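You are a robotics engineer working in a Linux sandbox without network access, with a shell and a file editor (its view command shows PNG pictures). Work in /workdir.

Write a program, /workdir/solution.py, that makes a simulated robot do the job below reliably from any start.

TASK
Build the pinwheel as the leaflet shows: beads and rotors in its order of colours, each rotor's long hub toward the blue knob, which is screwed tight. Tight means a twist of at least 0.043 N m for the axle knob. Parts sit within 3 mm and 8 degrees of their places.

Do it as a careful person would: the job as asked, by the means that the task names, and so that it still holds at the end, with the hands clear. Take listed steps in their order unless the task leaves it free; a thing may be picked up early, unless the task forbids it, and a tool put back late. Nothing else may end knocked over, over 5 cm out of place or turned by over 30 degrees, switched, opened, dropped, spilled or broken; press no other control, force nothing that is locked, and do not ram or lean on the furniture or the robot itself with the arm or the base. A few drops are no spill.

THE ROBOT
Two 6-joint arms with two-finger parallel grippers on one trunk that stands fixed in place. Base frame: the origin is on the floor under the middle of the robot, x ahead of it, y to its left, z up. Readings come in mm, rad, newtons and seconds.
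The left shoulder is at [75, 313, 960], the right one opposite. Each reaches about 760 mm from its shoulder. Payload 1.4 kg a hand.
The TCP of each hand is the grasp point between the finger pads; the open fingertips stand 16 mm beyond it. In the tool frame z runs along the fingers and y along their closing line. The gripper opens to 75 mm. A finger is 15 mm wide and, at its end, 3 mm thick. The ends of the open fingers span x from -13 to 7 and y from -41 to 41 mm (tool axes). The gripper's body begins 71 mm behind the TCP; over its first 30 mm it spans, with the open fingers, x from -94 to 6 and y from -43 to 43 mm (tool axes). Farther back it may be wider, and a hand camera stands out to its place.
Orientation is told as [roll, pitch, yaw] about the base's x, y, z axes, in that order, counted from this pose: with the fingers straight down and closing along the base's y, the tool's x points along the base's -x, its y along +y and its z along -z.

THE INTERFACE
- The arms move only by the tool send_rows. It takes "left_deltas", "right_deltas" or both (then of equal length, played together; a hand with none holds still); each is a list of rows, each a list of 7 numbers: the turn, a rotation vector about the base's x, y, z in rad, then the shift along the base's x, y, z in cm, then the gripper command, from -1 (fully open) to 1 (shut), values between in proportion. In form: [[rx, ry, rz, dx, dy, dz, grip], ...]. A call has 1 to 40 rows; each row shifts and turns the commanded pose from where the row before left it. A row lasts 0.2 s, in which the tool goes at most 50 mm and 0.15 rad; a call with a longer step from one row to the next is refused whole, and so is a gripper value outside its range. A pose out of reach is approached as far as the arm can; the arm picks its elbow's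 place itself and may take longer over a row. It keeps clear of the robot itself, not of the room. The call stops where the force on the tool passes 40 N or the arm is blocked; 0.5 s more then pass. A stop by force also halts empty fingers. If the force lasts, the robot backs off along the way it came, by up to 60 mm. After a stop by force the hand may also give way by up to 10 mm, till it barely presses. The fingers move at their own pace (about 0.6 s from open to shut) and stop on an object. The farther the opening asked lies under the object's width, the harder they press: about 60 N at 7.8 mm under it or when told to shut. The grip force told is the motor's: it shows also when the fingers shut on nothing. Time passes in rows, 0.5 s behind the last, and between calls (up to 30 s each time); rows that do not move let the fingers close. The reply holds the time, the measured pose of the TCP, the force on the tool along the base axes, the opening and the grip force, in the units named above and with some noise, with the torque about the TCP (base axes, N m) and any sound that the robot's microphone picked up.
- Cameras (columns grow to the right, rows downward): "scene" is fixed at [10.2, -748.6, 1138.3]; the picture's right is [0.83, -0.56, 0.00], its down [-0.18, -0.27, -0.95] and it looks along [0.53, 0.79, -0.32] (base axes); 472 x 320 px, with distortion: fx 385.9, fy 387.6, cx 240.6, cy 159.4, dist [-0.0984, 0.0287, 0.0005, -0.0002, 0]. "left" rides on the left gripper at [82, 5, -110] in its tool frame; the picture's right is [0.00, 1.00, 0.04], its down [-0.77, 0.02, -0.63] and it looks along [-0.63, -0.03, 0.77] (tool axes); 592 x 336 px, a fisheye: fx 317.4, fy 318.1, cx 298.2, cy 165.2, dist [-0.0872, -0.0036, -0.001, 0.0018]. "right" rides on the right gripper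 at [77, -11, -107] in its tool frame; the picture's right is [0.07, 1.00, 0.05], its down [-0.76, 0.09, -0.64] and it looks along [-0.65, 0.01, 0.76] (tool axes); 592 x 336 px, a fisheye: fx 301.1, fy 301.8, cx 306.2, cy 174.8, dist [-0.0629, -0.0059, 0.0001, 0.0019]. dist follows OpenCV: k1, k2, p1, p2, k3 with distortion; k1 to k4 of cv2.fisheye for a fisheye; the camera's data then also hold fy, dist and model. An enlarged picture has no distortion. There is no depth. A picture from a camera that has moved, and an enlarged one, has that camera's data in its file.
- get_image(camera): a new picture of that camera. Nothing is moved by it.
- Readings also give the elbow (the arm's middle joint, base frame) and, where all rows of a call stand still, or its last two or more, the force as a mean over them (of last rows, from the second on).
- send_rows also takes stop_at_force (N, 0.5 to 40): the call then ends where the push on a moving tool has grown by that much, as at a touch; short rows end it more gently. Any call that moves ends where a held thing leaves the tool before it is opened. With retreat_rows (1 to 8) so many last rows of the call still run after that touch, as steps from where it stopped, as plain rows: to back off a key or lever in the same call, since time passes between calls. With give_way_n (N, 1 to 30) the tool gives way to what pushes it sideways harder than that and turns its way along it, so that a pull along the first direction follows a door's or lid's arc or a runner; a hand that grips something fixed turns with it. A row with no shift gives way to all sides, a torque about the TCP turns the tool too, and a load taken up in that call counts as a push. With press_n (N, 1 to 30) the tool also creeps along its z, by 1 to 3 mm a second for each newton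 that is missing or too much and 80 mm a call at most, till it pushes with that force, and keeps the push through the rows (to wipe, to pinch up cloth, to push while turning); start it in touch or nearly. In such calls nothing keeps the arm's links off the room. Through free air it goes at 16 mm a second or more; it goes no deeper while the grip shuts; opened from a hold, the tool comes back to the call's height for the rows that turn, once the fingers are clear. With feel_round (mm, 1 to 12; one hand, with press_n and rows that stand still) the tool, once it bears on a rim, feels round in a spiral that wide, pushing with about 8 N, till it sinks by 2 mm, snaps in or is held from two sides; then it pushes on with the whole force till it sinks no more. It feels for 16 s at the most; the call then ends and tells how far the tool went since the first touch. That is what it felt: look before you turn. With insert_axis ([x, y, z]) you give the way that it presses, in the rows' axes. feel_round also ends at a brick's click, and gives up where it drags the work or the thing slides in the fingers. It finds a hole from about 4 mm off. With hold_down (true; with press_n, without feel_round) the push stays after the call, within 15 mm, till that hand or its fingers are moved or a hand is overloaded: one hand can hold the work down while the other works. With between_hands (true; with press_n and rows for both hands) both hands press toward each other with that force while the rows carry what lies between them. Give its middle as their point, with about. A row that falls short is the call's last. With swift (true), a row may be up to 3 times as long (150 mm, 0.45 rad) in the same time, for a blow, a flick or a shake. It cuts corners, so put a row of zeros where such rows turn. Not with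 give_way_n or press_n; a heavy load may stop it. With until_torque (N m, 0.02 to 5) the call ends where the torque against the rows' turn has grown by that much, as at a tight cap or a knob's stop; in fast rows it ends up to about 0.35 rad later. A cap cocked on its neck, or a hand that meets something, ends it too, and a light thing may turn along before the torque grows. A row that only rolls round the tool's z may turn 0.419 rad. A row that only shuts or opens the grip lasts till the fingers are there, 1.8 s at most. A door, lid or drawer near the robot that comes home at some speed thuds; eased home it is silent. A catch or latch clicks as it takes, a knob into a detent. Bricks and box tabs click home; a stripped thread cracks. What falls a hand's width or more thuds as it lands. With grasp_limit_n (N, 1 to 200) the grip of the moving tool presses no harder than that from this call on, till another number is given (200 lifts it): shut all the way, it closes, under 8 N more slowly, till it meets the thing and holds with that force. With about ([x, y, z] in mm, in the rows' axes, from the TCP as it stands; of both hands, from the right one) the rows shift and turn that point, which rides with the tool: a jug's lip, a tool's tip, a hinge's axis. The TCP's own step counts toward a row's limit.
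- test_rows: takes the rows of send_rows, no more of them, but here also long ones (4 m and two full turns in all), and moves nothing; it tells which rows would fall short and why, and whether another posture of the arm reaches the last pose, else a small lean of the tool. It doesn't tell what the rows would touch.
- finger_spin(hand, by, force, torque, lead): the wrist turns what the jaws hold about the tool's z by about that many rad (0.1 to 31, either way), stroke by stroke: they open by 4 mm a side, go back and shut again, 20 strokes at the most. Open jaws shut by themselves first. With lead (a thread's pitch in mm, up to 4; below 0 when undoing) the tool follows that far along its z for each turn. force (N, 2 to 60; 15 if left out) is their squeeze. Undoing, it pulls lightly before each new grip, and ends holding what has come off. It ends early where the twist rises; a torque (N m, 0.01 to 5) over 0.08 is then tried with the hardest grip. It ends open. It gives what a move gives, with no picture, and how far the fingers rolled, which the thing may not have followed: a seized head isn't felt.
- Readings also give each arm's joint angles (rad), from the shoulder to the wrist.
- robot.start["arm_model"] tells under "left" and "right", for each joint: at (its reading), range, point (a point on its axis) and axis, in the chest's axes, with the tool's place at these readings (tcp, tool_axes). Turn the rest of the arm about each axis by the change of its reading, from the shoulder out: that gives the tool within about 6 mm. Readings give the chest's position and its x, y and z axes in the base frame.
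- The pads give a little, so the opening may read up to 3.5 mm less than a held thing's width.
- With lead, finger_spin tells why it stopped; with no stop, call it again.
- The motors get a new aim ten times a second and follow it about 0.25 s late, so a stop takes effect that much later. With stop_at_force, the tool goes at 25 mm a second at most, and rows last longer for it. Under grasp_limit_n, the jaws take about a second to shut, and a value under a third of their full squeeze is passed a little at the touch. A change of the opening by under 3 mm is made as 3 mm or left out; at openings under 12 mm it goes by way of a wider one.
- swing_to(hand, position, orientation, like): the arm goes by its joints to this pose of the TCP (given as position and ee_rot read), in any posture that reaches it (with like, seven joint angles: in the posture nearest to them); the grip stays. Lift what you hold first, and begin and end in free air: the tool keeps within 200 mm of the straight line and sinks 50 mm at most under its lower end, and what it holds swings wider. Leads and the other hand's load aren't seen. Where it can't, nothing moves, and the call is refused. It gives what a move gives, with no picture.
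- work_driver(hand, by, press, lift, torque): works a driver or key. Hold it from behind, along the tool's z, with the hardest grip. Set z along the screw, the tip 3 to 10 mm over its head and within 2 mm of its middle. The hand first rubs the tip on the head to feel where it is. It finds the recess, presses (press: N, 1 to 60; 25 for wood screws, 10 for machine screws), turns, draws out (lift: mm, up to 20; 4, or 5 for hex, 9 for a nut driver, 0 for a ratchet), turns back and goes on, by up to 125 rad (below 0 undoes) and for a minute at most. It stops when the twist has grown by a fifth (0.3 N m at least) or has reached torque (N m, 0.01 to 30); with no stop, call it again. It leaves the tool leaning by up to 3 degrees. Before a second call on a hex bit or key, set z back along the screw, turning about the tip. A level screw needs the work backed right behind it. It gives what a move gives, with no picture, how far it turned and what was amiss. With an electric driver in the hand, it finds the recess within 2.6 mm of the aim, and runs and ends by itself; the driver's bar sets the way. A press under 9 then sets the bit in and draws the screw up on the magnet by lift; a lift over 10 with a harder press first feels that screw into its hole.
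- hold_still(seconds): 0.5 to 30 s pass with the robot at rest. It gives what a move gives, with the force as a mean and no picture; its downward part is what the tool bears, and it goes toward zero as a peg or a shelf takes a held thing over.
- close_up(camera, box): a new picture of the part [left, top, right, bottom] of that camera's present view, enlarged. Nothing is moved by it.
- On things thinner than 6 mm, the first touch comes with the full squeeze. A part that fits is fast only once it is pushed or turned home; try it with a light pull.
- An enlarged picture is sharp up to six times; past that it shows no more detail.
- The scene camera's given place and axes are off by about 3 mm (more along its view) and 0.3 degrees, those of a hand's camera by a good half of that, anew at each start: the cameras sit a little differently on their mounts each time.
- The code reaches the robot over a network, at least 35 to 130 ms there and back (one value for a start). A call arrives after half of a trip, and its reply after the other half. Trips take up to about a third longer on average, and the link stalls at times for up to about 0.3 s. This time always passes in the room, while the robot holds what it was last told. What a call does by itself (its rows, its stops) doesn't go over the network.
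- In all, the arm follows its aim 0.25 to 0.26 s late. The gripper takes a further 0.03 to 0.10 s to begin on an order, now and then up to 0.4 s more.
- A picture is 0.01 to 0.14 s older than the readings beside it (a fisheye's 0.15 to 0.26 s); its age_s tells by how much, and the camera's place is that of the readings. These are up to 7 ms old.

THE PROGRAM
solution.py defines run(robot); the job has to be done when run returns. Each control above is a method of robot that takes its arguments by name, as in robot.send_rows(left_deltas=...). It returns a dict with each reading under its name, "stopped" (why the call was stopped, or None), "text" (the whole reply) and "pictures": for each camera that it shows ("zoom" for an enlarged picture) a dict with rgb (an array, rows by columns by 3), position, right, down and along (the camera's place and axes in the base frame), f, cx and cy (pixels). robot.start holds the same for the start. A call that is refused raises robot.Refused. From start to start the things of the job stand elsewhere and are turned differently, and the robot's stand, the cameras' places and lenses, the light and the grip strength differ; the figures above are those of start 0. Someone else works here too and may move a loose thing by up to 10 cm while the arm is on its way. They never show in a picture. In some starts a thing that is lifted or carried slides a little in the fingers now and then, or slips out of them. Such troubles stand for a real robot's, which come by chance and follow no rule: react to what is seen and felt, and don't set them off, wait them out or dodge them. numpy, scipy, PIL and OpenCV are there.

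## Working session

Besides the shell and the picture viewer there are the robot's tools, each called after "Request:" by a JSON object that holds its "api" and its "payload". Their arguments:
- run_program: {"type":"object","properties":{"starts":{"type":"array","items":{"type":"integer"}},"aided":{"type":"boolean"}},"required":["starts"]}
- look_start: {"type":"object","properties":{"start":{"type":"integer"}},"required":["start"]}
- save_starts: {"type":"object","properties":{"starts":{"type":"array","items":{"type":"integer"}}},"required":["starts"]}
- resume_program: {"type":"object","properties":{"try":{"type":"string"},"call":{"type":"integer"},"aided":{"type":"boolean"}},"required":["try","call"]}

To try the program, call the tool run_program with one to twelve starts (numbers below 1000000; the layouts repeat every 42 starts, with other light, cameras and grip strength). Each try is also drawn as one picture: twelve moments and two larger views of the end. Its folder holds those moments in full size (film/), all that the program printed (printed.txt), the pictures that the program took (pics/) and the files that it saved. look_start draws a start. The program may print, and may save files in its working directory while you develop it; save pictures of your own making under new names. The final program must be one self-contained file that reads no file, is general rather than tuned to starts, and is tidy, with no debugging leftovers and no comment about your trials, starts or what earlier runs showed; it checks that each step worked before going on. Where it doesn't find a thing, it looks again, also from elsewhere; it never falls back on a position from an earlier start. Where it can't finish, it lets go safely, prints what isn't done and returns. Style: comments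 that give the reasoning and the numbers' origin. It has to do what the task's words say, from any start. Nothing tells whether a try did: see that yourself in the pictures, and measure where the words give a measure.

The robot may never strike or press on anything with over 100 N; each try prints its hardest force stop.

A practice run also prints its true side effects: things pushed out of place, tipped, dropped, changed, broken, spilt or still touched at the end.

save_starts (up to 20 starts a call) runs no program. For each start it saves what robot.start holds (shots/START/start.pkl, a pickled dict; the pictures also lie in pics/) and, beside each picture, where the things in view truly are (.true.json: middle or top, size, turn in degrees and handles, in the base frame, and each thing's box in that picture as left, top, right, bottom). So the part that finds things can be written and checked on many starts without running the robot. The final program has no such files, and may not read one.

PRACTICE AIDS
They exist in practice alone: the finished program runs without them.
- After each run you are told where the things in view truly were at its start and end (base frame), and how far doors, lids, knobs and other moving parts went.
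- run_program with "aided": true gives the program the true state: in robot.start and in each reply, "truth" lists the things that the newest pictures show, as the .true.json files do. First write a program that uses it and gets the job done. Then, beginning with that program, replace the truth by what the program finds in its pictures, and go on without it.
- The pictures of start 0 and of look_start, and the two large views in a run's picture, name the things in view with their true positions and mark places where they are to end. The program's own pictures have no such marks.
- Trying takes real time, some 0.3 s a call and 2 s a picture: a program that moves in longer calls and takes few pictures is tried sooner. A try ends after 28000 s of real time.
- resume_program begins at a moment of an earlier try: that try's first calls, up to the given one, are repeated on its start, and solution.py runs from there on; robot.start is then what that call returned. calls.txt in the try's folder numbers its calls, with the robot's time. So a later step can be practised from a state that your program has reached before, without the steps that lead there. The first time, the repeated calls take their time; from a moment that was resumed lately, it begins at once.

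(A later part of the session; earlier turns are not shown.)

```bash
cd /workdir && sed -n 1,95p runs/069_start27/log.txt; grep -n "" runs/069_start27/calls.txt | sed -n 1500,1520p | cut -c1-400
```

```text
[ 65  168] calibrated 0.9634
[142  347] [None, 'green', 'white', 'orange', 'brown', 'yellow', 'orange', 'white', 'green', 'yellow', 'blue']
[142  347] CHECKPOINT s0
[152  370] picked wooden stick right [11.5  0.  92.4] [-0.9  0.  -0.5] w 10.2 11.1 cost 2.0
[160  392]   measured host [0.2 0.4 0. ] [-0.  -0.   0.1] grasp [ 1.5 -1.  -1.6] [-0.1  0.2 -0.2]
[168  400]   glance [-0.1 -1.5  5.8] believed [ 0.2 -1.1  5.8]
[168  400]      stir
[171  409]   glance [-7.2 -4.   6.1] believed [-8.7 -7.3  4.6]
[173  414]   resync right [ 21.2  10.4  38.1 -12.7  -3.7  -5.9]
[181  428]   measured host [-0.7 -0.5 -0.5] [-0.   0.  -0.1] grasp [-1.   1.   0.1] [0.1 0.1 0.2]
[189  437]   glance [-0.8  0.8 -0.9] believed [-0.   0.1 -2.9]
[204  465]   push 2:65.9 2:63.0 2:61.6 3:59.8 3:58.6 4:56.3 4:54.3 4:53.0 4:48.0 4:48.1 5:48.4 6:48.4 0:49.7
[210  477]   inspected wooden stick 22.9 [  0.9  -1.2 -22.9] want 22.8
[210  477] CHECKPOINT s1
[220  494] picked green bead right [-10.1  -0.   24.8] [ 0.8  0.  -0.7] w 28.6 31.6 cost 5.4
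[228  517]   measured host [0.1 0.7 0.1] [-0.1  0.  -0. ] grasp [-1.3 -0.   2.5] [ 0.3 -1.1 -0.3]
[236  526]   glance [-1.  -0.4 -3.6] believed [-0.2  0.  -2.9]
[239  530]   deep [ -0.2   0.2 -17.7] believed [ -1.1   0.7 -17.7]
[247  557]   inspected green bead 153.0 [  -0.4   -0.4 -153. ] want 153.7
[247  557] CHECKPOINT s2
[259  577] picked white bead right [-8.1  0.  23.6] [ 0.7 -0.  -0.8] w 30.2 31.6 cost 4.1
[268  601]   measured host [ 1.3  0.7 -0.3] [ 0.   0.3 -0. ] grasp [-2.2  0.9  0.2] [ 0.   0.1 -0. ]
[277  610]   glance [-0.5 -0.1 -2.9] believed [ 0.1  0.1 -2.9]
[280  614]   deep [  0.9  -1.3 -16.3] believed [  0.8  -1.1 -16.3]
[288  640]   inspected white bead 126.0 [  -1.2   -1.5 -126. ] want 125.8
[288  640] CHECKPOINT s3
[300  657] picked orange bead right [-4.4 -0.  26.3] [ 0.5  0.  -0.9] w 29.3 31.6 cost 3.2
[309  680]   measured host [-0.1  0.1  0. ] [ 0. -0.  0.] grasp [0.4 0.9 1.6] [-0.2  0.1  0.1]
[317  689]   glance [ 0.9 -0.3 -3.6] believed [ 0.9  0.  -3.9]
[320  693]   deep [  1.2   1.3 -18.6] believed [  1.    0.1 -18.6]
[328  719]   inspected orange bead 97.1 [ -0.3  -1.5 -97.1] want 97.9
[328  719] CHECKPOINT s4
[338  742] picked brown block right [ 1.4 -0.  25.6] [ 0.  0. -1.] w 23.5 24.3 cost 0.9
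[353  767] picked brown block right [ 4.9  0.  24.4] [-0.4 -0.  -0.9] w 23.5 24.3 cost 4.0
[364  788]   measured host [ 0.9 -0.7 -0. ] [0.2 0.2 0. ] grasp [-0.4  0.3 -0.8] [ 0.1 -0.2 -0.2]
[372  797]   glance [ 0.2  0.1 -2.5] believed [-0.2 -1.  -2.4]
[380  812]   push 2:15.4 2:12.2 2:9.1 2:8.3 3:8.2 4:8.3 0:9.4
[386  824]   inspected brown block 17.1 [  0.3   0.3 -17.1] want 16.9
[386  824] CHECKPOINT s5
[395  840] picked yellow spacer left [ 0.3 -0.  16.6] [-0.1 -0.  -1. ] w 13.0 14.8 cost 2.9
[403  858]   measured host [-1.   0.8 -0.3] [-0.   0.1 -0.1] grasp [ 1.6  0.2 -0.3] [0.1 0.2 0. ]
[412  868]   glance [ 1.6 -1.  -2.2] believed [ 2.1  0.5 -4. ]
[415  871]   deep [  0.2   0.2 -17.1] believed [  0.9   1.5 -18.1]
[423  900]   inspected yellow spacer 57.9 [ -1.   -0.7 -57.9] want 61.7
[423  900] CHECKPOINT s6
[431  920] picked orange rotor right [ 0.5  0.  29.3] [ 0. -0. -1.] w 16.5 18.6 cost 0.6
[444  952] picked orange rotor left [-5.6 -0.  30.4] [ 0.5  0.  -0.9] w 16.9 18.6 cost 2.7
[452  973]   measured host [-0.4  0.1 -0.2] [-0.1 -0.   0.1] grasp [ 0.7 -3.  -3. ] [ 0.5  0.1 -0.2]
[461  983]   glance [ 0.6  1.1 -3. ] believed [ 1.   0.5 -3.4]
[464  986]   deep [ -2.3  -2.  -17. ] believed [ -0.6  -1.9 -17.3]
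[472 1014]   inspected orange rotor 85.8 [  0.8   2.5 -85.8] want 89.3
[472 1014] CHECKPOINT s7
[483 1037] picked white rotor right [ 0.8  0.  30. ] [ 0. -0. -1.] w 17.4 18.6 cost 0.6
[495 1070] picked white rotor left [-6.8  0.  28.7] [ 0.6  0.  -0.8] w 17.6 18.6 cost 2.9
[503 1093]   measured host [-0.  -0.6  2. ] [-0.6 -0.1  0.3] grasp [-2.1  1.1 -0.5] [-0.  -0.3  0. ]
[512 1103]   glance [-0.2 -1.  -4.6] believed [-0.7 -0.6 -4. ]
[515 1107]   deep [  0.4   0.8 -17. ] believed [  1.7   1.  -17.8]
[529 1145]   inspected white rotor 59.6 [ -5.7   2.2 -59.6] want 65.3
[529 1145] CHECKPOINT s8
[537 1164] picked green rotor right [-0.2 -0.  29.1] [-0. -0. -1.] w 16.7 18.6 cost 0.6
[549 1200] picked green rotor left [ 4.4  0.  30.2] [-0.3  0.  -0.9] w 17.6 18.6 cost 2.5
[557 1221]   measured host [-3.5 -3.  -2.4] [0.4 0.1 1.4] grasp [ 0.4  0.7 -1.8] [-0.1 -0.5 -0. ]
[566 1231]   glance [ 1.1 -0.  -3.5] believed [ 2.4 -0.2 -3.7]
[569 1235]   deep [  1.2  -0.9 -17.4] believed [  1.    0.7 -17.9]
[577 1258]   inspected green rotor 40.0 [  0.3   0.2 -40. ] want 41.9
[577 1258] CHECKPOINT s9
[586 1279] picked yellow spacer left [ 1.5 -0.  16.7] [-0.1 -0.  -1. ] w 13.6 14.8 cost 3.9
[594 1301]   measured host [-0.   0.5 -0.6] [-0.2 -0.2  0. ] grasp [ 1.1  0.4 -1.2] [-0.3  0.  -0. ]
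[603 1311]   glance [ 1.  -0.7 -4. ] believed [ 1.9 -0.4 -4.2]
[606 1315]   deep [  1.5   1.1 -17.4] believed [  1.    0.9 -18.2]
[614 1335]   inspected yellow spacer 19.8 [  0.2   0.2 -19.8] want 18.0
[614 1335] CHECKPOINT s10
[624 1358] picked blue knob right [ 0.7 -0.  18.9] [ 0. -0. -1.] w 23.2 24.9 cost 0.8
[636 1392] picked blue knob left [ 1.2  0.  18.8] [-0.1  0.  -1. ] w 23.1 24.9 cost 2.6
[644 1415]   measured host [0.4 0.3 0.9] [-0.  -0.1 -0.1] grasp [-0.3 -1.1 -0.6] [-0.   0.1 -0. ]
[654 1425]   glance [-0.4  0.2 -3.7] believed [ 0.1 -1.2 -2.6]
[658 1436]   drawn 10.0
[664 1457] STOPPED stopped in row 4 (left hand): the torque grew by the amount asked; the comm
[664 1457]   stroke -55 -53 d 3.5 M -9 w 23.5
[665 1460]   stroke -53 -42 d 3.5 M 8 w 23.5
[668 1466]   stroke -53 -43 d 3.5 M 10 w 38.5
[668 1466]   resistance -1 at -53 d 3.5
[671 1471] STOPPED stopped in row 4 (left hand): the torque grew by the amount asked; the comm
[671 1471]   stroke -55 -54 d 3.5 M -37 w 23.5
[672 1474]   stroke -54 -43 d 3.5 M 19 w 23.5
[675 1480]   stroke -54 -43 d 3.5 M -10 w 38.5
[675 1480]   resistance 29 at -54 d 3.5
[678 1485] STOPPED stopped in row 4 (left hand): the torque grew by the amount asked; the comm
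[678 1485]   stroke -55 -54 d 3.5 M -28 w 23.2
[679 1488]   stroke -54 -43 d 3.5 M -19 w 23.2
[682 1494]   stroke -54 -43 d 3.5 M 20 w 39.2
[682 1494]   resistance -40 at -54 d 3.5
[685 1499] STOPPED stopped in row 4 (left hand): the torque grew by the amount asked; the comm
[685 1499]   stroke -55 -54 d 3.5 M -5 w 23.2
[686 1502]   stroke -54 -42 d 3.5 M 7 w 23.2
```

```bash
cd /workdir && cat src/e_arm.py
```

```text
# ---------------------------------------------------------------- an arm
# Link lengths and joint ranges are those of robot.start["arm_model"]. The joints here are the
# turn of the base, three pitches, and the wrist's swing and roll, counted alike for both arms.

LOW = np.array([-2.5, -1.535, 0.3, -1.535, -1.535, -2.059])
HIGH = np.array([2.5, 2.059, 3.054, 1.535, 1.535, 2.059])
SHOULDER, UPPER_ARM, FOREARM, KNUCKLE = (20, 0, 40.9), (0, 0, 264), (245, 0, 60), (74, 0, 0)
TOOL = Pose(rot(Y, np.pi / 2), (166.2, 0, -44.1))   # in the frame of the roll joint

# Measured with the cameras, per joint: how far a link bends under its load (rad per N m), the
# play of the gears, and how far friction keeps the motor behind its aim (rad).
SAG = np.array([0, 0.55, 1.1, 4.5, 14, 0]) / 1000
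PLAY = np.array([2.6, 1, 0, 0.7, 1.3, 1]) / 1000
LAG = np.array([0.7, 3.5, 3.5, 14, 11, 11]) / 1000
STIFFNESS = np.array([400, 350, 500, 10.5, 10.5, 10.5])     # N m per rad between aim and motor, from the force readings
MOST_LAG = 12   # mm; a free tool rests up to 9 mm off its aim

# The finger on the +y side, from its pad outwards, as measured with the other hand's camera.
FINGER = np.array([(6.5, 0, 16), (-6, 0, 16), (6.5, 3, 16), (-6, 3, 16), (6.5, 22, -49), (6.5, 0, -66), (6.5, 22, -66),
                   (-75, 0, -52), (-75, 22, -52), (-92, 0, -66), (-92, 22, -66)])

FELL_SHORT = "it fell short"


def links(q):
    """Frames of the upper arm, forearm, knuckle and tool, from the arm's base."""
    q = np.asarray(q, float)
    upper = Pose(rot(Z, q[..., 0])) @ Pose(rot(Y, q[..., 1]), SHOULDER)
    fore = upper @ Pose(rot(Y, q[..., 2] - np.pi / 2), UPPER_ARM)
    knuckle = fore @ Pose(rot(Y, q[..., 3]), FOREARM)
    return upper, fore, knuckle, knuckle @ Pose(rot(Z, q[..., 4]) @ rot(X, q[..., 5]), KNUCKLE) @ TOOL


def joints_for(tool):
    """The inverse of links, with the elbow up; out of reach, the elbow comes out straight."""
    wrist = tool @ TOOL.inv()
    yaw = heading(wrist.p)
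    wrist = Pose(rot(Z, -yaw)) @ wrist
    pitch = np.arctan2(-wrist.x[..., 2], wrist.x[..., 0])
    r = wrist.p[..., 0] - SHOULDER[0] - KNUCKLE[0] * np.cos(pitch)
    z = wrist.p[..., 2] - SHOULDER[2] + KNUCKLE[0] * np.sin(pitch)
    a, b = norm(UPPER_ARM), norm(FOREARM)
    bend = np.arccos(np.clip((r * r + z * z - a * a - b * b) / (2 * a * b), -1, 1))
    shoulder = np.arctan2(r, z) - np.arctan2(b * np.sin(bend), a + b * np.cos(bend))
    elbow = bend + np.arctan2(FOREARM[2], FOREARM[0])
    return np.stack([yaw, shoulder, elbow, wrap(pitch - shoulder - elbow + np.pi / 2),
                     np.arcsin(np.clip(wrist.x[..., 1], -1, 1)), np.arctan2(-wrist.z[..., 1], wrist.y[..., 1])], -1)


def sag(q):
    """How far the arm's own weight bends each joint; masses (kg) are estimates for such an arm."""
    upper, fore, knuckle, tool = links(q)
    wrist = knuckle(KNUCKLE)
    masses = (1.47, (upper.p + fore.p) / 2), (0.98, (fore.p + knuckle.p) / 2), (0.87, knuckle((64, 0, 0))), \
        (0.6, tool((-44, 0, -85)))
    axes = (upper.p, upper.y), (fore.p, upper.y), (knuckle.p, upper.y), (wrist, knuckle.z)
    load = np.zeros(np.shape(q))
    for j, (point, axis) in enumerate(axes):
        load[..., j + 1] = sum(dot(np.cross(at - point, -9.81e-3 * mass * Z), axis) for mass, at in masses[j:])
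    return SAG * load


def rod(a, b, radius, n):
    return np.c_[np.linspace(a, b, n), np.linspace(*np.broadcast_to(radius, 2), n)]


class Arm:
    """One arm. Poses and joints are true ones, as far as the calibration knows them, unless
    they are called read or aimed: those are in the robot's own, uncorrected terms."""
    thuds = 0   # how often something has been heard to fall

    def __init__(self, robot, side):
        start, model = robot.start, robot.start["arm_model"][side]
        chest = Pose(np.transpose(start["chest axes"]), start["chest position"])
        self.robot, self.side = robot, side
        self.stand = Pose(p=chest(model["point"][0]))
        self.outward = np.sign(self.stand.p[1])
        self.rest = np.array([0, 0, 1.5, 1.3, 0, 0])    # hand high over the table's edge
        self.lens = View(start["pictures"][side])
        tool = chest @ Pose(rot(rotvec(np.transpose(model["tool_axes"]))), model["tcp"])
        self.told_mount = tool.inv() @ self.lens.told
        self.read = self.aim = joints_for(self.stand.inv() @ tool)
        self.slack = np.zeros(6)    # on which side of its play each gear lies, -1 to 1
        self.bias = np.zeros(6)     # what the motors lack on top of LAG
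        self.load = np.zeros(6)     # the joints' torques in a push, N m
        self.opening = self.width = start[side + "_gripper_width"]
        self.held = self.grasp = None   # the thing in the fingers, and its pose in the tool's frame
        self.trail = []             # the last postures that it has passed
        self.set_errors(np.zeros(17))

    def set_errors(self, errors):
        self.base = self.stand.nudged(errors[:6])
        self.mount = self.told_mount.nudged(errors[6:12])
        self.offset = np.r_[0, errors[12:]]

    def true(self, read, slack):
        return read + self.offset + sag(read) - PLAY * slack

    def tool(self, q):
        return self.base @ links(q)[3]

    def joints(self, tool):
        return joints_for(self.base.inv() @ tool)

    def levers(self, q, point):
        """How a point of the tool's frame moves with each joint, mm per rad."""
        moved = self.tool(q + 1e-4 * np.eye(7, 6, -1))(point)
        return (moved[1:] - moved[0]) / 1e-4

    def leeway(self, q):
        """How far the joint nearest to an end of its range is from it."""
        return np.minimum(q - self.offset - LOW, HIGH - q + self.offset).min(-1)

    q = property(lambda self: self.true(self.read, self.slack) - SAG * self.load)
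    pose = property(lambda self: self.tool(self.q))

    # ------------------------------------------------------------ its body

    def balls(self, q, width, load=None):
        """Balls (x, y, z, radius) that cover the arm; load is points that ride with the tool."""
        upper, fore, knuckle, tool = (self.base @ link for link in links(q))
        finger = np.vstack([rod((4.5, 1.7, 14), (-5, 1.7, 14), 2, 4), rod((3.5, 2.7, 7), (-10, 2.7, 7), 3, 4),
                            rod((2, 4.5, -3), (-17, 4.5, -3), 5, 3), rod((0, 7, -18), (-29, 7, -18), 8, 3),
                            rod((-2, 11, -36), (-44, 11, -36), 12, 3), rod((-4, 14, -60), (-82, 14, -60), 15, 5)])
        finger[:, 1] += width / 2
        plate = np.c_[corners((-76, -36, -80), (-12, 36, -80))[::2], np.full(4, 22)]
        plate = np.vstack([plate, rod((-80, 0, -80), (-8, 0, -80), 17, 2)])
        hand = np.vstack([finger, finger * [1, -1, 1, 1], plate, rod((-44, 0, -102), (-44, 0, -170), (42, 36), 3),
                          rod((0, 0, -118), self.mount.p - 8 * self.mount.z, (12, 20), 5)]
                         + ([] if load is None else [np.c_[load, np.zeros(len(load))]]))
        parts = ((tool, hand), (knuckle, np.array([(0, 0, 0, 48), (40, 0, 45, 38), (74, 0, 60, 42)])),
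                 (fore, np.vstack([(0, 0, 0, 55), rod((50, 0, 58), (200, 0, 60), 40, 4)])),
                 (upper, rod((0, 0, 150), (0, 0, 210), 45, 2)))
        return np.concatenate([frame(b[:, :3]) for frame, b in parts], -2), np.concatenate([b[:, 3] for _, b in parts])

    def screens(self, tool):
        """The fingers and the hand, as solids that block a view."""
        finger = FINGER + Y * self.width / 2
        bodies = finger, finger * [1, -1, 1], corners((-94, -45, -85), (6, 45, -66)), drum(30, -190, -85) - 44 * X
        return [hull(tool(body)) for body in bodies]

    def bulk(self):
        """What blocks the other camera's view: the hand, and this camera on its bracket."""
        camera, root = self.mount(corners((-13, -13, -24), (13, 13, 2))), corners((0, -5, -123), (5, 5, -113))
        return self.screens(self.pose) + [hull(self.pose(np.vstack([camera, root])))]

    # ------------------------------------------------------------ moving

    def take(self, reply):
        tool = Pose(Rotation.from_euler("xyz", reply[self.side + "_ee_rot"]).as_matrix() @ rot(Y, np.pi),
                    reply[self.side + "_position"])
        read = joints_for(self.stand.inv() @ tool)
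        self.slack = np.clip(self.slack + (read - self.read) / 0.004, -1, 1)
        self.read, self.width = read, reply[self.side + "_gripper_width"]
        self.moment, self.posture = np.array(reply[self.side + "_moment"]), list(reply[self.side + "_joint angles"])
        Arm.thuds += "thud" in reply["text"]
        if self.held:
            self.held.pose = self.pose @ self.grasp

    def free_joints(self):
        """Rows don't move an arm that has been pushed past the end of a joint's range; a swing does."""
        self.aim = np.clip(self.aim, LOW + 0.01, HIGH - 0.01)
        tool = self.stand @ links(self.aim)[3]
        angles = Rotation.from_matrix(tool.R @ rot(Y, np.pi)).as_euler("xyz")
        self.take(self.robot.swing_to(hand=self.side, position=tool.p.tolist(), orientation=angles.tolist(), like=self.posture))

    def send(self, aims, **options):
        """One row for each set of aimed joints. Tells why the robot stopped, if it did."""
        if np.maximum(LOW - self.aim, self.aim - HIGH).max() > 0.01:
            self.free_joints()
        poses = links(np.vstack([self.aim, np.clip(aims, LOW, HIGH)]))[3]
        poses.p = poses.p.round(1)  # the robot rounds each shift so, and the errors would add up
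        steps = poses[:-1].step_to(poses[1:])
        rows = np.c_[steps[:, 3:], steps[:, :3] / 10, np.full(len(steps), np.clip(1 - self.opening / 37.5, -1, 1))]
        for i in range(0, len(rows), 40):
            reply = self.robot.send_rows(**{self.side + "_deltas": rows[i:i + 40].tolist()}, **options)
            self.take(reply)
            stopped = reply["stopped"] or (FELL_SHORT if "out of reach" in reply["text"] else None)
            # After either the robot mostly aims at where it is.
            self.aim = self.read if stopped else np.clip(aims[:i + 40][-1], LOW, HIGH)
            if self.held and self.width < self.held.width - 7:
                thing, self.held = self.held, None
                self.grip(thing.width + 14)     # while the fingers are closing, the robot stops every move
                raise Lost(f"the {thing} slipped out of the fingers")
            if stopped:
                return stopped

    def follow(self, path, pace=1.0, free=True, **options):
        """Along a path of joints, eased in and out, at that share of the top speed. Each motor is
        aimed ahead by its friction; free moves tell how well that worked."""
        path = np.vstack([self.q, path])
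        path = np.vstack([np.linspace(a, b, 12, endpoint=False) for a, b in zip(path, path[1:])] + [path[-1]])
        tool = links(path)[3]
        steps = tool[:-1].step_to(tool[1:])
        rows = np.max([norm(steps[:, :3]) / 36, norm(steps[:, 3:]) / 0.1, np.abs(np.diff(path, axis=0)).max(1) / 0.1], 0)
        time = np.r_[0, np.cumsum(rows + 1e-9)] / pace
        speed = np.r_[0.3, 0.7, np.ones(int(time[-1]) - 1), 0.7, 0.3] if time[-1] > 2 else np.ones(int(time[-1]) + 1)
        at = np.r_[0, np.cumsum(speed)] / speed.sum() * time[-1]
        path = np.transpose([np.interp(at, time, joint) for joint in path.T])
        wanted = path - self.offset - sag(path - self.offset)
        aims, way, slack = [], np.zeros(6), self.slack
        for before, after in zip(wanted, wanted[1:]):
            way = np.clip(way + (after - before) / 0.002, -1, 1)
            slack = np.clip(slack + (after - before) / (0.004 - PLAY), -1, 1)
            aims.append(after + PLAY * slack + LAG * way + self.bias)
        self.load = np.zeros(6)
        stopped = self.send(self.eased(aims), **options)
        if free and not stopped:
            self.bias += 0.3 * np.clip(wanted[-1] + PLAY * slack - self.read, -0.02, 0.02)
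            if norm(links(self.aim)[3].p - links(self.read)[3].p) > MOST_LAG:   # so the robot aims elsewhere
                self.aim, self.bias = self.read + LAG * way, np.zeros(6)
        return stopped

    def eased(self, aims):
        """After a hard push the aim lies far from the arm; this leads back to it in short rows."""
        n = int(np.abs(aims[0] - self.aim).sum() / 0.08)
        return np.vstack([np.linspace(self.aim, aims[0], n + 2)[1:-1], aims])

    def slide(self, tool, pace=0.3, free=True, **options):
        """In a straight line to this pose."""
        pose = self.pose
        return self.follow(self.joints(pose.stepped(np.outer(np.arange(1, 7) / 6, pose.step_to(tool)))), pace, free, **options)

    def nudge(self, point, to, pace=0.2, free=True, **options):
        """Takes a point of the tool's frame to a place by the three big joints alone: the wrist's
        joints stick and slip, so they are best left standing in fine work."""
        q = self.q
        for _ in range(3):
            q[:3] += np.linalg.solve(self.levers(q, point)[:3].T, to - self.tool(q)(point))
        return self.follow(q, pace, free, **options)

    def creep(self, point, shifts):
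        """Like nudge, but by a row for each shift from the present aim, so that the friction stays
        taken up as it is."""
        steps = np.linalg.solve(self.levers(self.q, point)[:3].T, shifts.T).T
        return self.send(self.aim + np.c_[steps, 0 * steps])

    def settle(self, tool, point=(0, 0, 0), within=1.0, turn=1.2 * DEG):
        for _ in range(6):
            if norm(self.pose.step_to(tool)[3:]) > turn:
                self.slide(tool)
                turn *= 1.3
            elif norm(self.pose(point) - tool(point)) > within:
                self.nudge(point, tool(point))
            else:
                break

    def lean(self, tool, point, force):
        """Aims each motor beyond this pose by what it takes to put that force on the point. Just
        aiming deeper would fold the soft wrist instead."""
        q = self.joints(tool)
        self.load = self.levers(q, point) @ force / 1000
        bend = self.load / STIFFNESS
        aim = q - (self.q - self.read) + bend + LAG * np.tanh(bend / LAG) + self.bias
        return self.send(np.linspace(self.aim, aim, int(np.abs(aim - self.aim).sum() / 0.04) + 3)[1:])

    def grip(self, opening, **options):
        self.opening = opening
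        self.send([self.aim], **options)

    # ------------------------------------------------------------ its camera

    def sees(self, points, margin):
        """Which of these points, in its camera's axes, are in the picture and not behind its own fingers."""
        inside = self.lens.inside(self.lens.project(points, Pose()), margin)
        return inside & ~Solids(self.screens(self.mount.inv())).hide(np.zeros(3), points)

    def picture(self, around=None, margin=6):
        """The whole view, or a close-up that takes in the given points."""
        time.sleep(0.4)     # pictures are up to 0.26 s old, and must show the arm at rest
        if around is None:
            view = View(self.robot.get_image(camera=self.side)["pictures"][self.side])
        else:
            u = self.lens.project(around, self.pose @ self.mount)
            # Close-ups are square, and six times is as sharp as they get.
            half = np.clip(np.ptp(u, axis=0).max() / 2 + margin, self.lens.size[0] / 12, self.lens.size[1] / 2)
            middle = np.clip((u.min(0) + u.max(0)) / 2, half, self.lens.size - half)
            box = np.rint(np.r_[middle - half, middle + half]).astype(int).tolist()
            view = View(self.robot.close_up(camera=self.side, box=box)["pictures"]["zoom"])
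        view.arm, view.slack = self, self.slack
        view.read = joints_for(self.stand.inv() @ view.told @ self.told_mount.inv())
        self.place(view)
        return view

    def place(self, view):
        tool = self.tool(self.true(view.read, view.slack))
        view.pose, view.screens = tool @ self.mount, self.screens(tool)
```

```bash
cd /workdir && cat src/k_build.py; cat dev/full.py
```

```text
# ---------------------------------------------------------------- the job

# How deep each part goes, at scale 1, as measured on the built pinwheel.
STICK_DEPTH, BLOCK_DEPTH, KNOB_DEPTH = 23.7, 17.5, 9.4
DROOP = 2.8 * DEG   # of the laden axle, from the play of stick and block


def places_on(host, thing, spins, depth):
    """The poses that the hand must be able to give a part: before the mouth, and well on."""
    mouth, shares = host.mouth(), np.linspace(0, 1, 4)
    places = along(mouth @ spins, mouth.z, [25, *-shares * min(depth, 80 if mouth.z[2] > 0.9 else 45)])
    return places @ Pose(rot(Z, -np.r_[0, np.linspace(*thing.stroke, 4)][:, None]))


def choice_at(room, host, thing, spins, depth):
    """An arm suits the worse the fewer places the other one has to watch from."""
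    there = Choice(room, thing, places_on(host, thing, spins, depth))
    for cost, arm in zip(there.cost, room.arms):
        cost += 150 / (1 + len(sightlines(room, room.other(arm), host.mouth(), thing.sights, [thing, host])[0]))
    return there


def axle_spin(room, block, stick):
    """The block fits the square stick in four ways. This is the one that suits the arms best."""
    lying, costs = block.pose, []
    for k in range(4):
        trips = [(Choice.lying(room, block, lying), choice_at(room, stick, block, stick.spins()[[k]], BLOCK_DEPTH))]
        block.pose = stick.mouth().shifted(-BLOCK_DEPTH * Z) @ stick.spins()[k] @ Pose(rot(Y, DROOP))
        for part in room.all((Spacer, Rotor, Knob)):
            depth = KNOB_DEPTH if isinstance(part, Knob) else Block.shaft
            trips.append((Choice.lying(room, part, part.pose), choice_at(room, block, part, part.spins(), depth)))
        block.pose = lying
        costs.append(sum(min(a.to(b), a.cost.min() + b.cost.min() + DETOUR, 100) for a, b in trips))
    return stick.spins()[[np.argmin(costs)]]


def set_down(room, arm):
    """Puts what the arm holds on a free spot, as it lies there by itself."""
    thing, other, best = arm.held, room.other(arm), (np.inf, None)
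    room.go_to_first(other, [other.rest])
    for spot, drawback in free_spots(room, thing):
        poses = thing.alike(spot)
        cost = drawback + strain(room, arm, thing, arm.grasp.inv()[None], along(poses, Z, [0, HOVER]))[0]
        best = min(best, (cost.min(), poses[cost.argmin()]), key=lambda pair: pair[0])
    if not np.isfinite(best[0]):
        raise NoWay(f"no place to put the {thing} down")
    put(room, arm, best[1])


def join(room, thing, host, depth):
    spins = axle_spin(room, thing, host) if isinstance(thing, Block) else thing.spins()
    arm = fetch(room, thing, choice_at(room, host, thing, spins, depth))
    cost = strain(room, arm, thing, arm.grasp.inv()[None], places_on(host, thing, spins, depth))
    if not np.isfinite(cost.min()):
        raise NoWay(f"the {thing} can't be fitted in the grip that it is in")
    kind = Screwing if isinstance(thing, Knob) else Threading if isinstance(thing, Turned) else Seating
    if not kind(room, arm, host, spins[cost.argmin()]).complete(depth):
        raise Trouble(f"the {thing} isn't home")


def mount(room, thing, host, depth):
    """Fetches a part and joins it to its host, starting afresh when something goes amiss."""
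    for _ in range(10):
        try:
            if thing.tilt:
                tip_up(room, thing)
                find_again(room, thing)
                continue
            join(room, thing, host, depth * Thing.scale)
            room.built.append(thing)
            return
        except Trouble as trouble:
            holder = room.holder()
            if not holder and not isinstance(trouble, (Lost, NoWay)):
                raise
            print(f"{trouble}; starting that step afresh")
            if isinstance(trouble, NoWay):
                thing.stroke = np.multiply(thing.stroke, 0.85)  # shorter strokes need less room
            if holder:
                set_down(room, holder)
                follow_foot(room)
            else:
                find_again(room, thing)
            if isinstance(trouble, Fallen):
                find_again(room, room.built.pop())
                return
    raise Trouble(f"the {thing} couldn't be fitted")


def steps(room):
    """Each part in the leaflet's order, with its host and its depth."""
    bead_colours, rotor_colours = read_leaflet(room)
    foot, stick, block, knob = (room.all(kind)[0] for kind in (Foot, Stick, Block, Knob))
    beads = sorted(room.all(Bead), key=lambda bead: bead_colours.index(bead.colour))
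    rotors = sorted(room.all(Rotor), key=lambda rotor: rotor_colours.index(rotor.colour))
    first, last = room.all(Spacer)
    yield stick, foot, STICK_DEPTH
    for i, bead in enumerate(beads):
        yield bead, stick, Stick.height - STICK_DEPTH - i * Bead.height
    yield block, stick, BLOCK_DEPTH
    depth = Block.shaft
    for thing in first, *rotors, last:
        yield thing, block, depth
        depth -= thing.height
    yield knob, block, KNOB_DEPTH


def build(room):
    try:
        calibrate(room)
    except Trouble as trouble:  # someone may have moved the foot meanwhile
        print(f"{trouble}; calibrating afresh")
        calibrate(room)
    survey(room)
    plan = list(steps(room))
    for _ in range(2 * len(plan)):  # a part that falls off is due once more
        mount(room, *next(step for step in plan if step[0] not in room.built))
        if len(room.built) > len(plan):
            return
    raise Trouble("parts keep falling off")


def run(robot):
    room = Room(robot)
    try:
        build(room)
        print("The pinwheel is built and its knob is tight.")
    except Exception as trouble:    # whatever it is, the hands still have to come clear
        fitted = ", ".join(str(thing) for thing in room.built[1:]) or "nothing"
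        print(f"The pinwheel isn't finished: {trouble}. Fitted so far: {fitted}; all other parts are still to be fitted.")
    try:
        if room.holder():
            set_down(room, room.holder())
        room.rest()
    except (Trouble, robot.Refused) as trouble:
        print(f"The hands couldn't be taken clear: {trouble}.")
def tr(*names): return [(t['name'][-5:], t['centre'], t['yaw'], t['tilt']) for t in TRUTH.get('now', []) if any(n in t['name'] for n in names) and t['centre'][2] > 0]
_pick = pick
def pick(*a):
    r = _pick(*a); arm = r[0]; g = arm.grasp.inv(); say('picked', arm.held, arm.side, g.p, g.z, 'w', arm.width, round(arm.held.width, 1), 'cost %.1f' % a[2].to(a[3])); return r
_gl = Joint.glance
def gl(s): r = _gl(s); say('  glance', r, 'believed', s.goal.inv()(s.thing.pose.p)); return r
Joint.glance = gl
_mn = Joint.mouth_now
def mn(s): r = _mn(s); say('  deep', (r @ s.spin).inv()(s.thing.pose.p), 'believed', s.goal.inv()(s.thing.pose.p)); return r
Joint.mouth_now = mn
_da = Screwing.drawn_along
def da(s, b): r = _da(s, b); say('  drawn', r); return r
Screwing.drawn_along = da
_me = Joint.measure
def me(s):
    h, g = s.host.mouth(), s.arm.grasp; _me(s); say('  measured host', dd(h, s.host.mouth()), 'grasp', dd(g, s.arm.grasp))
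Joint.measure = me
_in = Joint.inspect
_se = Joint.seek
def se(s, eye, *a):
    r = _se(s, eye, *a)
    if not r or eye is not s.arm: say('  seek', eye.side, r and s.goal.inv()(r.pose.p))
    return r
Joint.seek = se
def ins(s, depth, *a): r = _in(s, depth, *a); say('  inspected', s.thing, '%.1f' % s.depth, s.goal.inv()(s.thing.pose.p), 'want %.1f' % depth); return r
Joint.inspect = ins
_cr = Arm.creep
def cr(s, *a):
    if len(a[1]) > 30: say('     stir')
    return _cr(s, *a)
Arm.creep = cr
_le = Arm.lean; PUSH = []
def le(s, tool, point, force):
    r = _le(s, tool, point, force); PUSH.append('%d:%.1f' % (round(norm(force)), s.pose(point)[2] % 100))
    if not norm(force): say('  push', ' '.join(PUSH)); PUSH.clear()
    return r
Arm.lean = le
_ro = Threading.rock
def ro(s): say('     rock'); _ro(s)
Threading.rock = ro
_re = Screwing.resistance
def re_(s, a, d): r = _re(s, a, d); say('  resistance %d at %d d %.1f' % (1000 * r, a / DEG, d)); return r
Screwing.resistance = re_
_tu = Screwing.turn
def tu(s, a, b, d, *k, **o):
    r = _tu(s, a, b, d, *k, **o)
    if o and (r or s.twist > 0.05) or k[0] == 0.3: say('  stroke %d %d d %.1f M %d w %.1f' % (a / DEG, s.angle / DEG, d, 1000 * s.arm.moment @ s.goal.z, s.arm.width))
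    return r
Screwing.turn = tu
_fo = Arm.follow
def fo(s, *a, **k):
    had = s.bias.any(); r = _fo(s, *a, **k)
    if had and not s.bias.any(): say('  resync', s.side, (WRENCH[-1][3] - WRENCH[-1][4]) * 1000)
    return r
Arm.follow = fo
_fp = find_part
def find_part(room, arm, thing, flat):
    n = COUNT[0]; r = _fp(room, arm, thing, flat)
    if not r or COUNT[0] - n > 5: say('find', thing, r, COUNT[0] - n, thing.pose.p)
    return r
FIRST, LAST = 0, 11
_survey, _mount, _steps, _run, _build = survey, mount, steps, run, build; ST = []
def survey(room): DRAW[0] = True; say('calibrated %.4f' % Thing.scale); _survey(room)
def steps(room):
    ST[:] = _steps(room); say([s[0].colour for s in ST]); return ST[:LAST]
def mount(room, *a): checkpoint('s%d' % (len(room.built) - 1), (room, list(ST))); _mount(room, *a)
_fa = find_again
def find_again(room, thing): was = thing.pose; _fa(room, thing); say('found again', thing, 'tilt', thing.tilt, pp(thing.pose), 'was', pp(was))
def build(room):
    ROOM.append(room)
    try:
        if not BLOB: return _build(room)
        old, ST[:] = restore(room.left.robot, BLOB); room.__dict__.update(old.__dict__); DRAW[0] = True
        while len(room.built) <= LAST: mount(room, *ST[len(room.built) - 1])
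    except Exception: say(traceback.format_exc()); raise
ROOM = []
def run(robot):
    robot = Spy(robot); DRAW[0] = False
    if BLOB: Room.__init__ = lambda s, r: setattr(s, 'left', type('A', (), dict(robot=r)))
    try: _run(robot)
    except Exception: print_exc()
    say('real %d s, cpu %d s' % (time.time() - T0, time.process_time())); dump(ROOM[0])
```

```bash
cd /workdir && for d in runs/06[0-9]_start*; do [ -f $d/log.txt ] || continue; n=$(grep -c "STOPPED.*torque" $d/log.txt); r=$(grep "resistance" $d/log.txt | awk '{printf "%s ", $(NF-4)}'); echo "$(basename $d) stops=$n res: $r"; done; sed -n 1450,1460p runs/069_start27/calls.txt | cut -c1-260
```

```text
060_start256 stops=2 res: -14 76 166 64 
060_start264 stops=2 res: -6 10 1 -28 120 136 233 
060_start266 stops=3 res: 30 13 19 -52 97 -19 -16 -18 185 152 146 
060_start267 stops=3 res: 22 -10 62 52 209 166 233 
060_start268 stops=4 res: 25 -26 58 153 174 235 
060_start269 stops=3 res: -77 51 58 80 173 87 
060_start270 stops=2 res: 36 -3 79 40 35 -6 104 203 164 
060_start271 stops=3 res: -51 0 49 20 118 201 188 
060_start294 stops=1 res: -11 -12 16 -5 66 -59 111 114 81 
060_start295 stops=3 res: -4 45 21 4 13 12 122 165 228 
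060_start296 stops=4 res: -11 27 -14 -7 25 27 4 11 -44 99 34 215 148 291 
060_start298 stops=6 res: 25 47 123 74 52 144 137 69 
061_start297 stops=0 res: 
061_start299 stops=0 res: 
061_start300 stops=0 res: 
061_start301 stops=0 res: 
061_start302 stops=0 res: 
061_start303 stops=0 res: 
061_start304 stops=0 res: 
061_start305 stops=0 res: 
061_start306 stops=0 res: 
061_start307 stops=0 res: 
061_start308 stops=0 res: 
061_start309 stops=0 res: 
062_start339 stops=3 res: 42 -4 -29 26 -28 93 112 155 
062_start341 stops=3 res: -21 -17 0 108 180 193 
062_start342 stops=0 res: 5 57 16 0 -30 47 16 25 131 155 136 
062_start343 stops=2 res: -27 15 10 -7 56 25 180 115 123 
062_start344 stops=3 res: 9 -8 35 40 68 154 154 
062_start345 stops=1 res: -23 7 -6 80 152 139 
062_start346 stops=2 res: -21 -3 43 4 31 -22 22 -17 156 187 151 
062_start347 stops=3 res: 13 40 -12 -29 50 91 204 164 
062_start348 stops=1 res: -21 42 -5 39 117 152 62 
062_start349 stops=3 res: 42 28 -33 66 61 30 148 193 133 
062_start350 stops=3 res: 42 -6 -2 20 53 57 26 141 109 152 
062_start351 stops=1 res: 36 -70 -23 214 210 156 
063_start352 stops=3 res: 74 5 -54 49 162 179 140 
063_start353 stops=3 res: 43 24 34 74 178 133 
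063_start354 stops=2 res: -52 33 19 48 51 89 85 92 
063_start355 stops=2 res: 35 -12 21 82 191 155 
063_start378 stops=1 res: -29 5 0 10 117 140 193 
063_start380 stops=3 res: -2 14 17 -33 14 -27 20 29 -18 10 35 243 242 133 
063_start383 stops=3 res: 16 1 170 143 110 
063_start384 stops=2 res: 61 56 9 -6 4 13 15 48 -20 133 142 166 
063_start385 stops=4 res: 22 -13 16 37 -20 54 58 201 193 199 
063_start386 stops=3 res: 66 -2 -4 113 175 170 
063_start387 stops=5 res: 41 9 4 52 206 25 55 114 99 96 
063_start390 stops=2 res: 24 18 17 20 86 165 86 
069_start21 stops=3 res: -42 125 134 162 
069_start22 stops=0 res: 
069_start23 stops=1 res: 31 -1 32 120 93 139 
069_start27 stops=21 res: -1 29 -40 36 7 -14 2 60 16 23 24 39 38 49 -31 31 27 14 46 60 -11 1 
069_start30 stops=0 res: 
069_start72 stops=0 res: 
```

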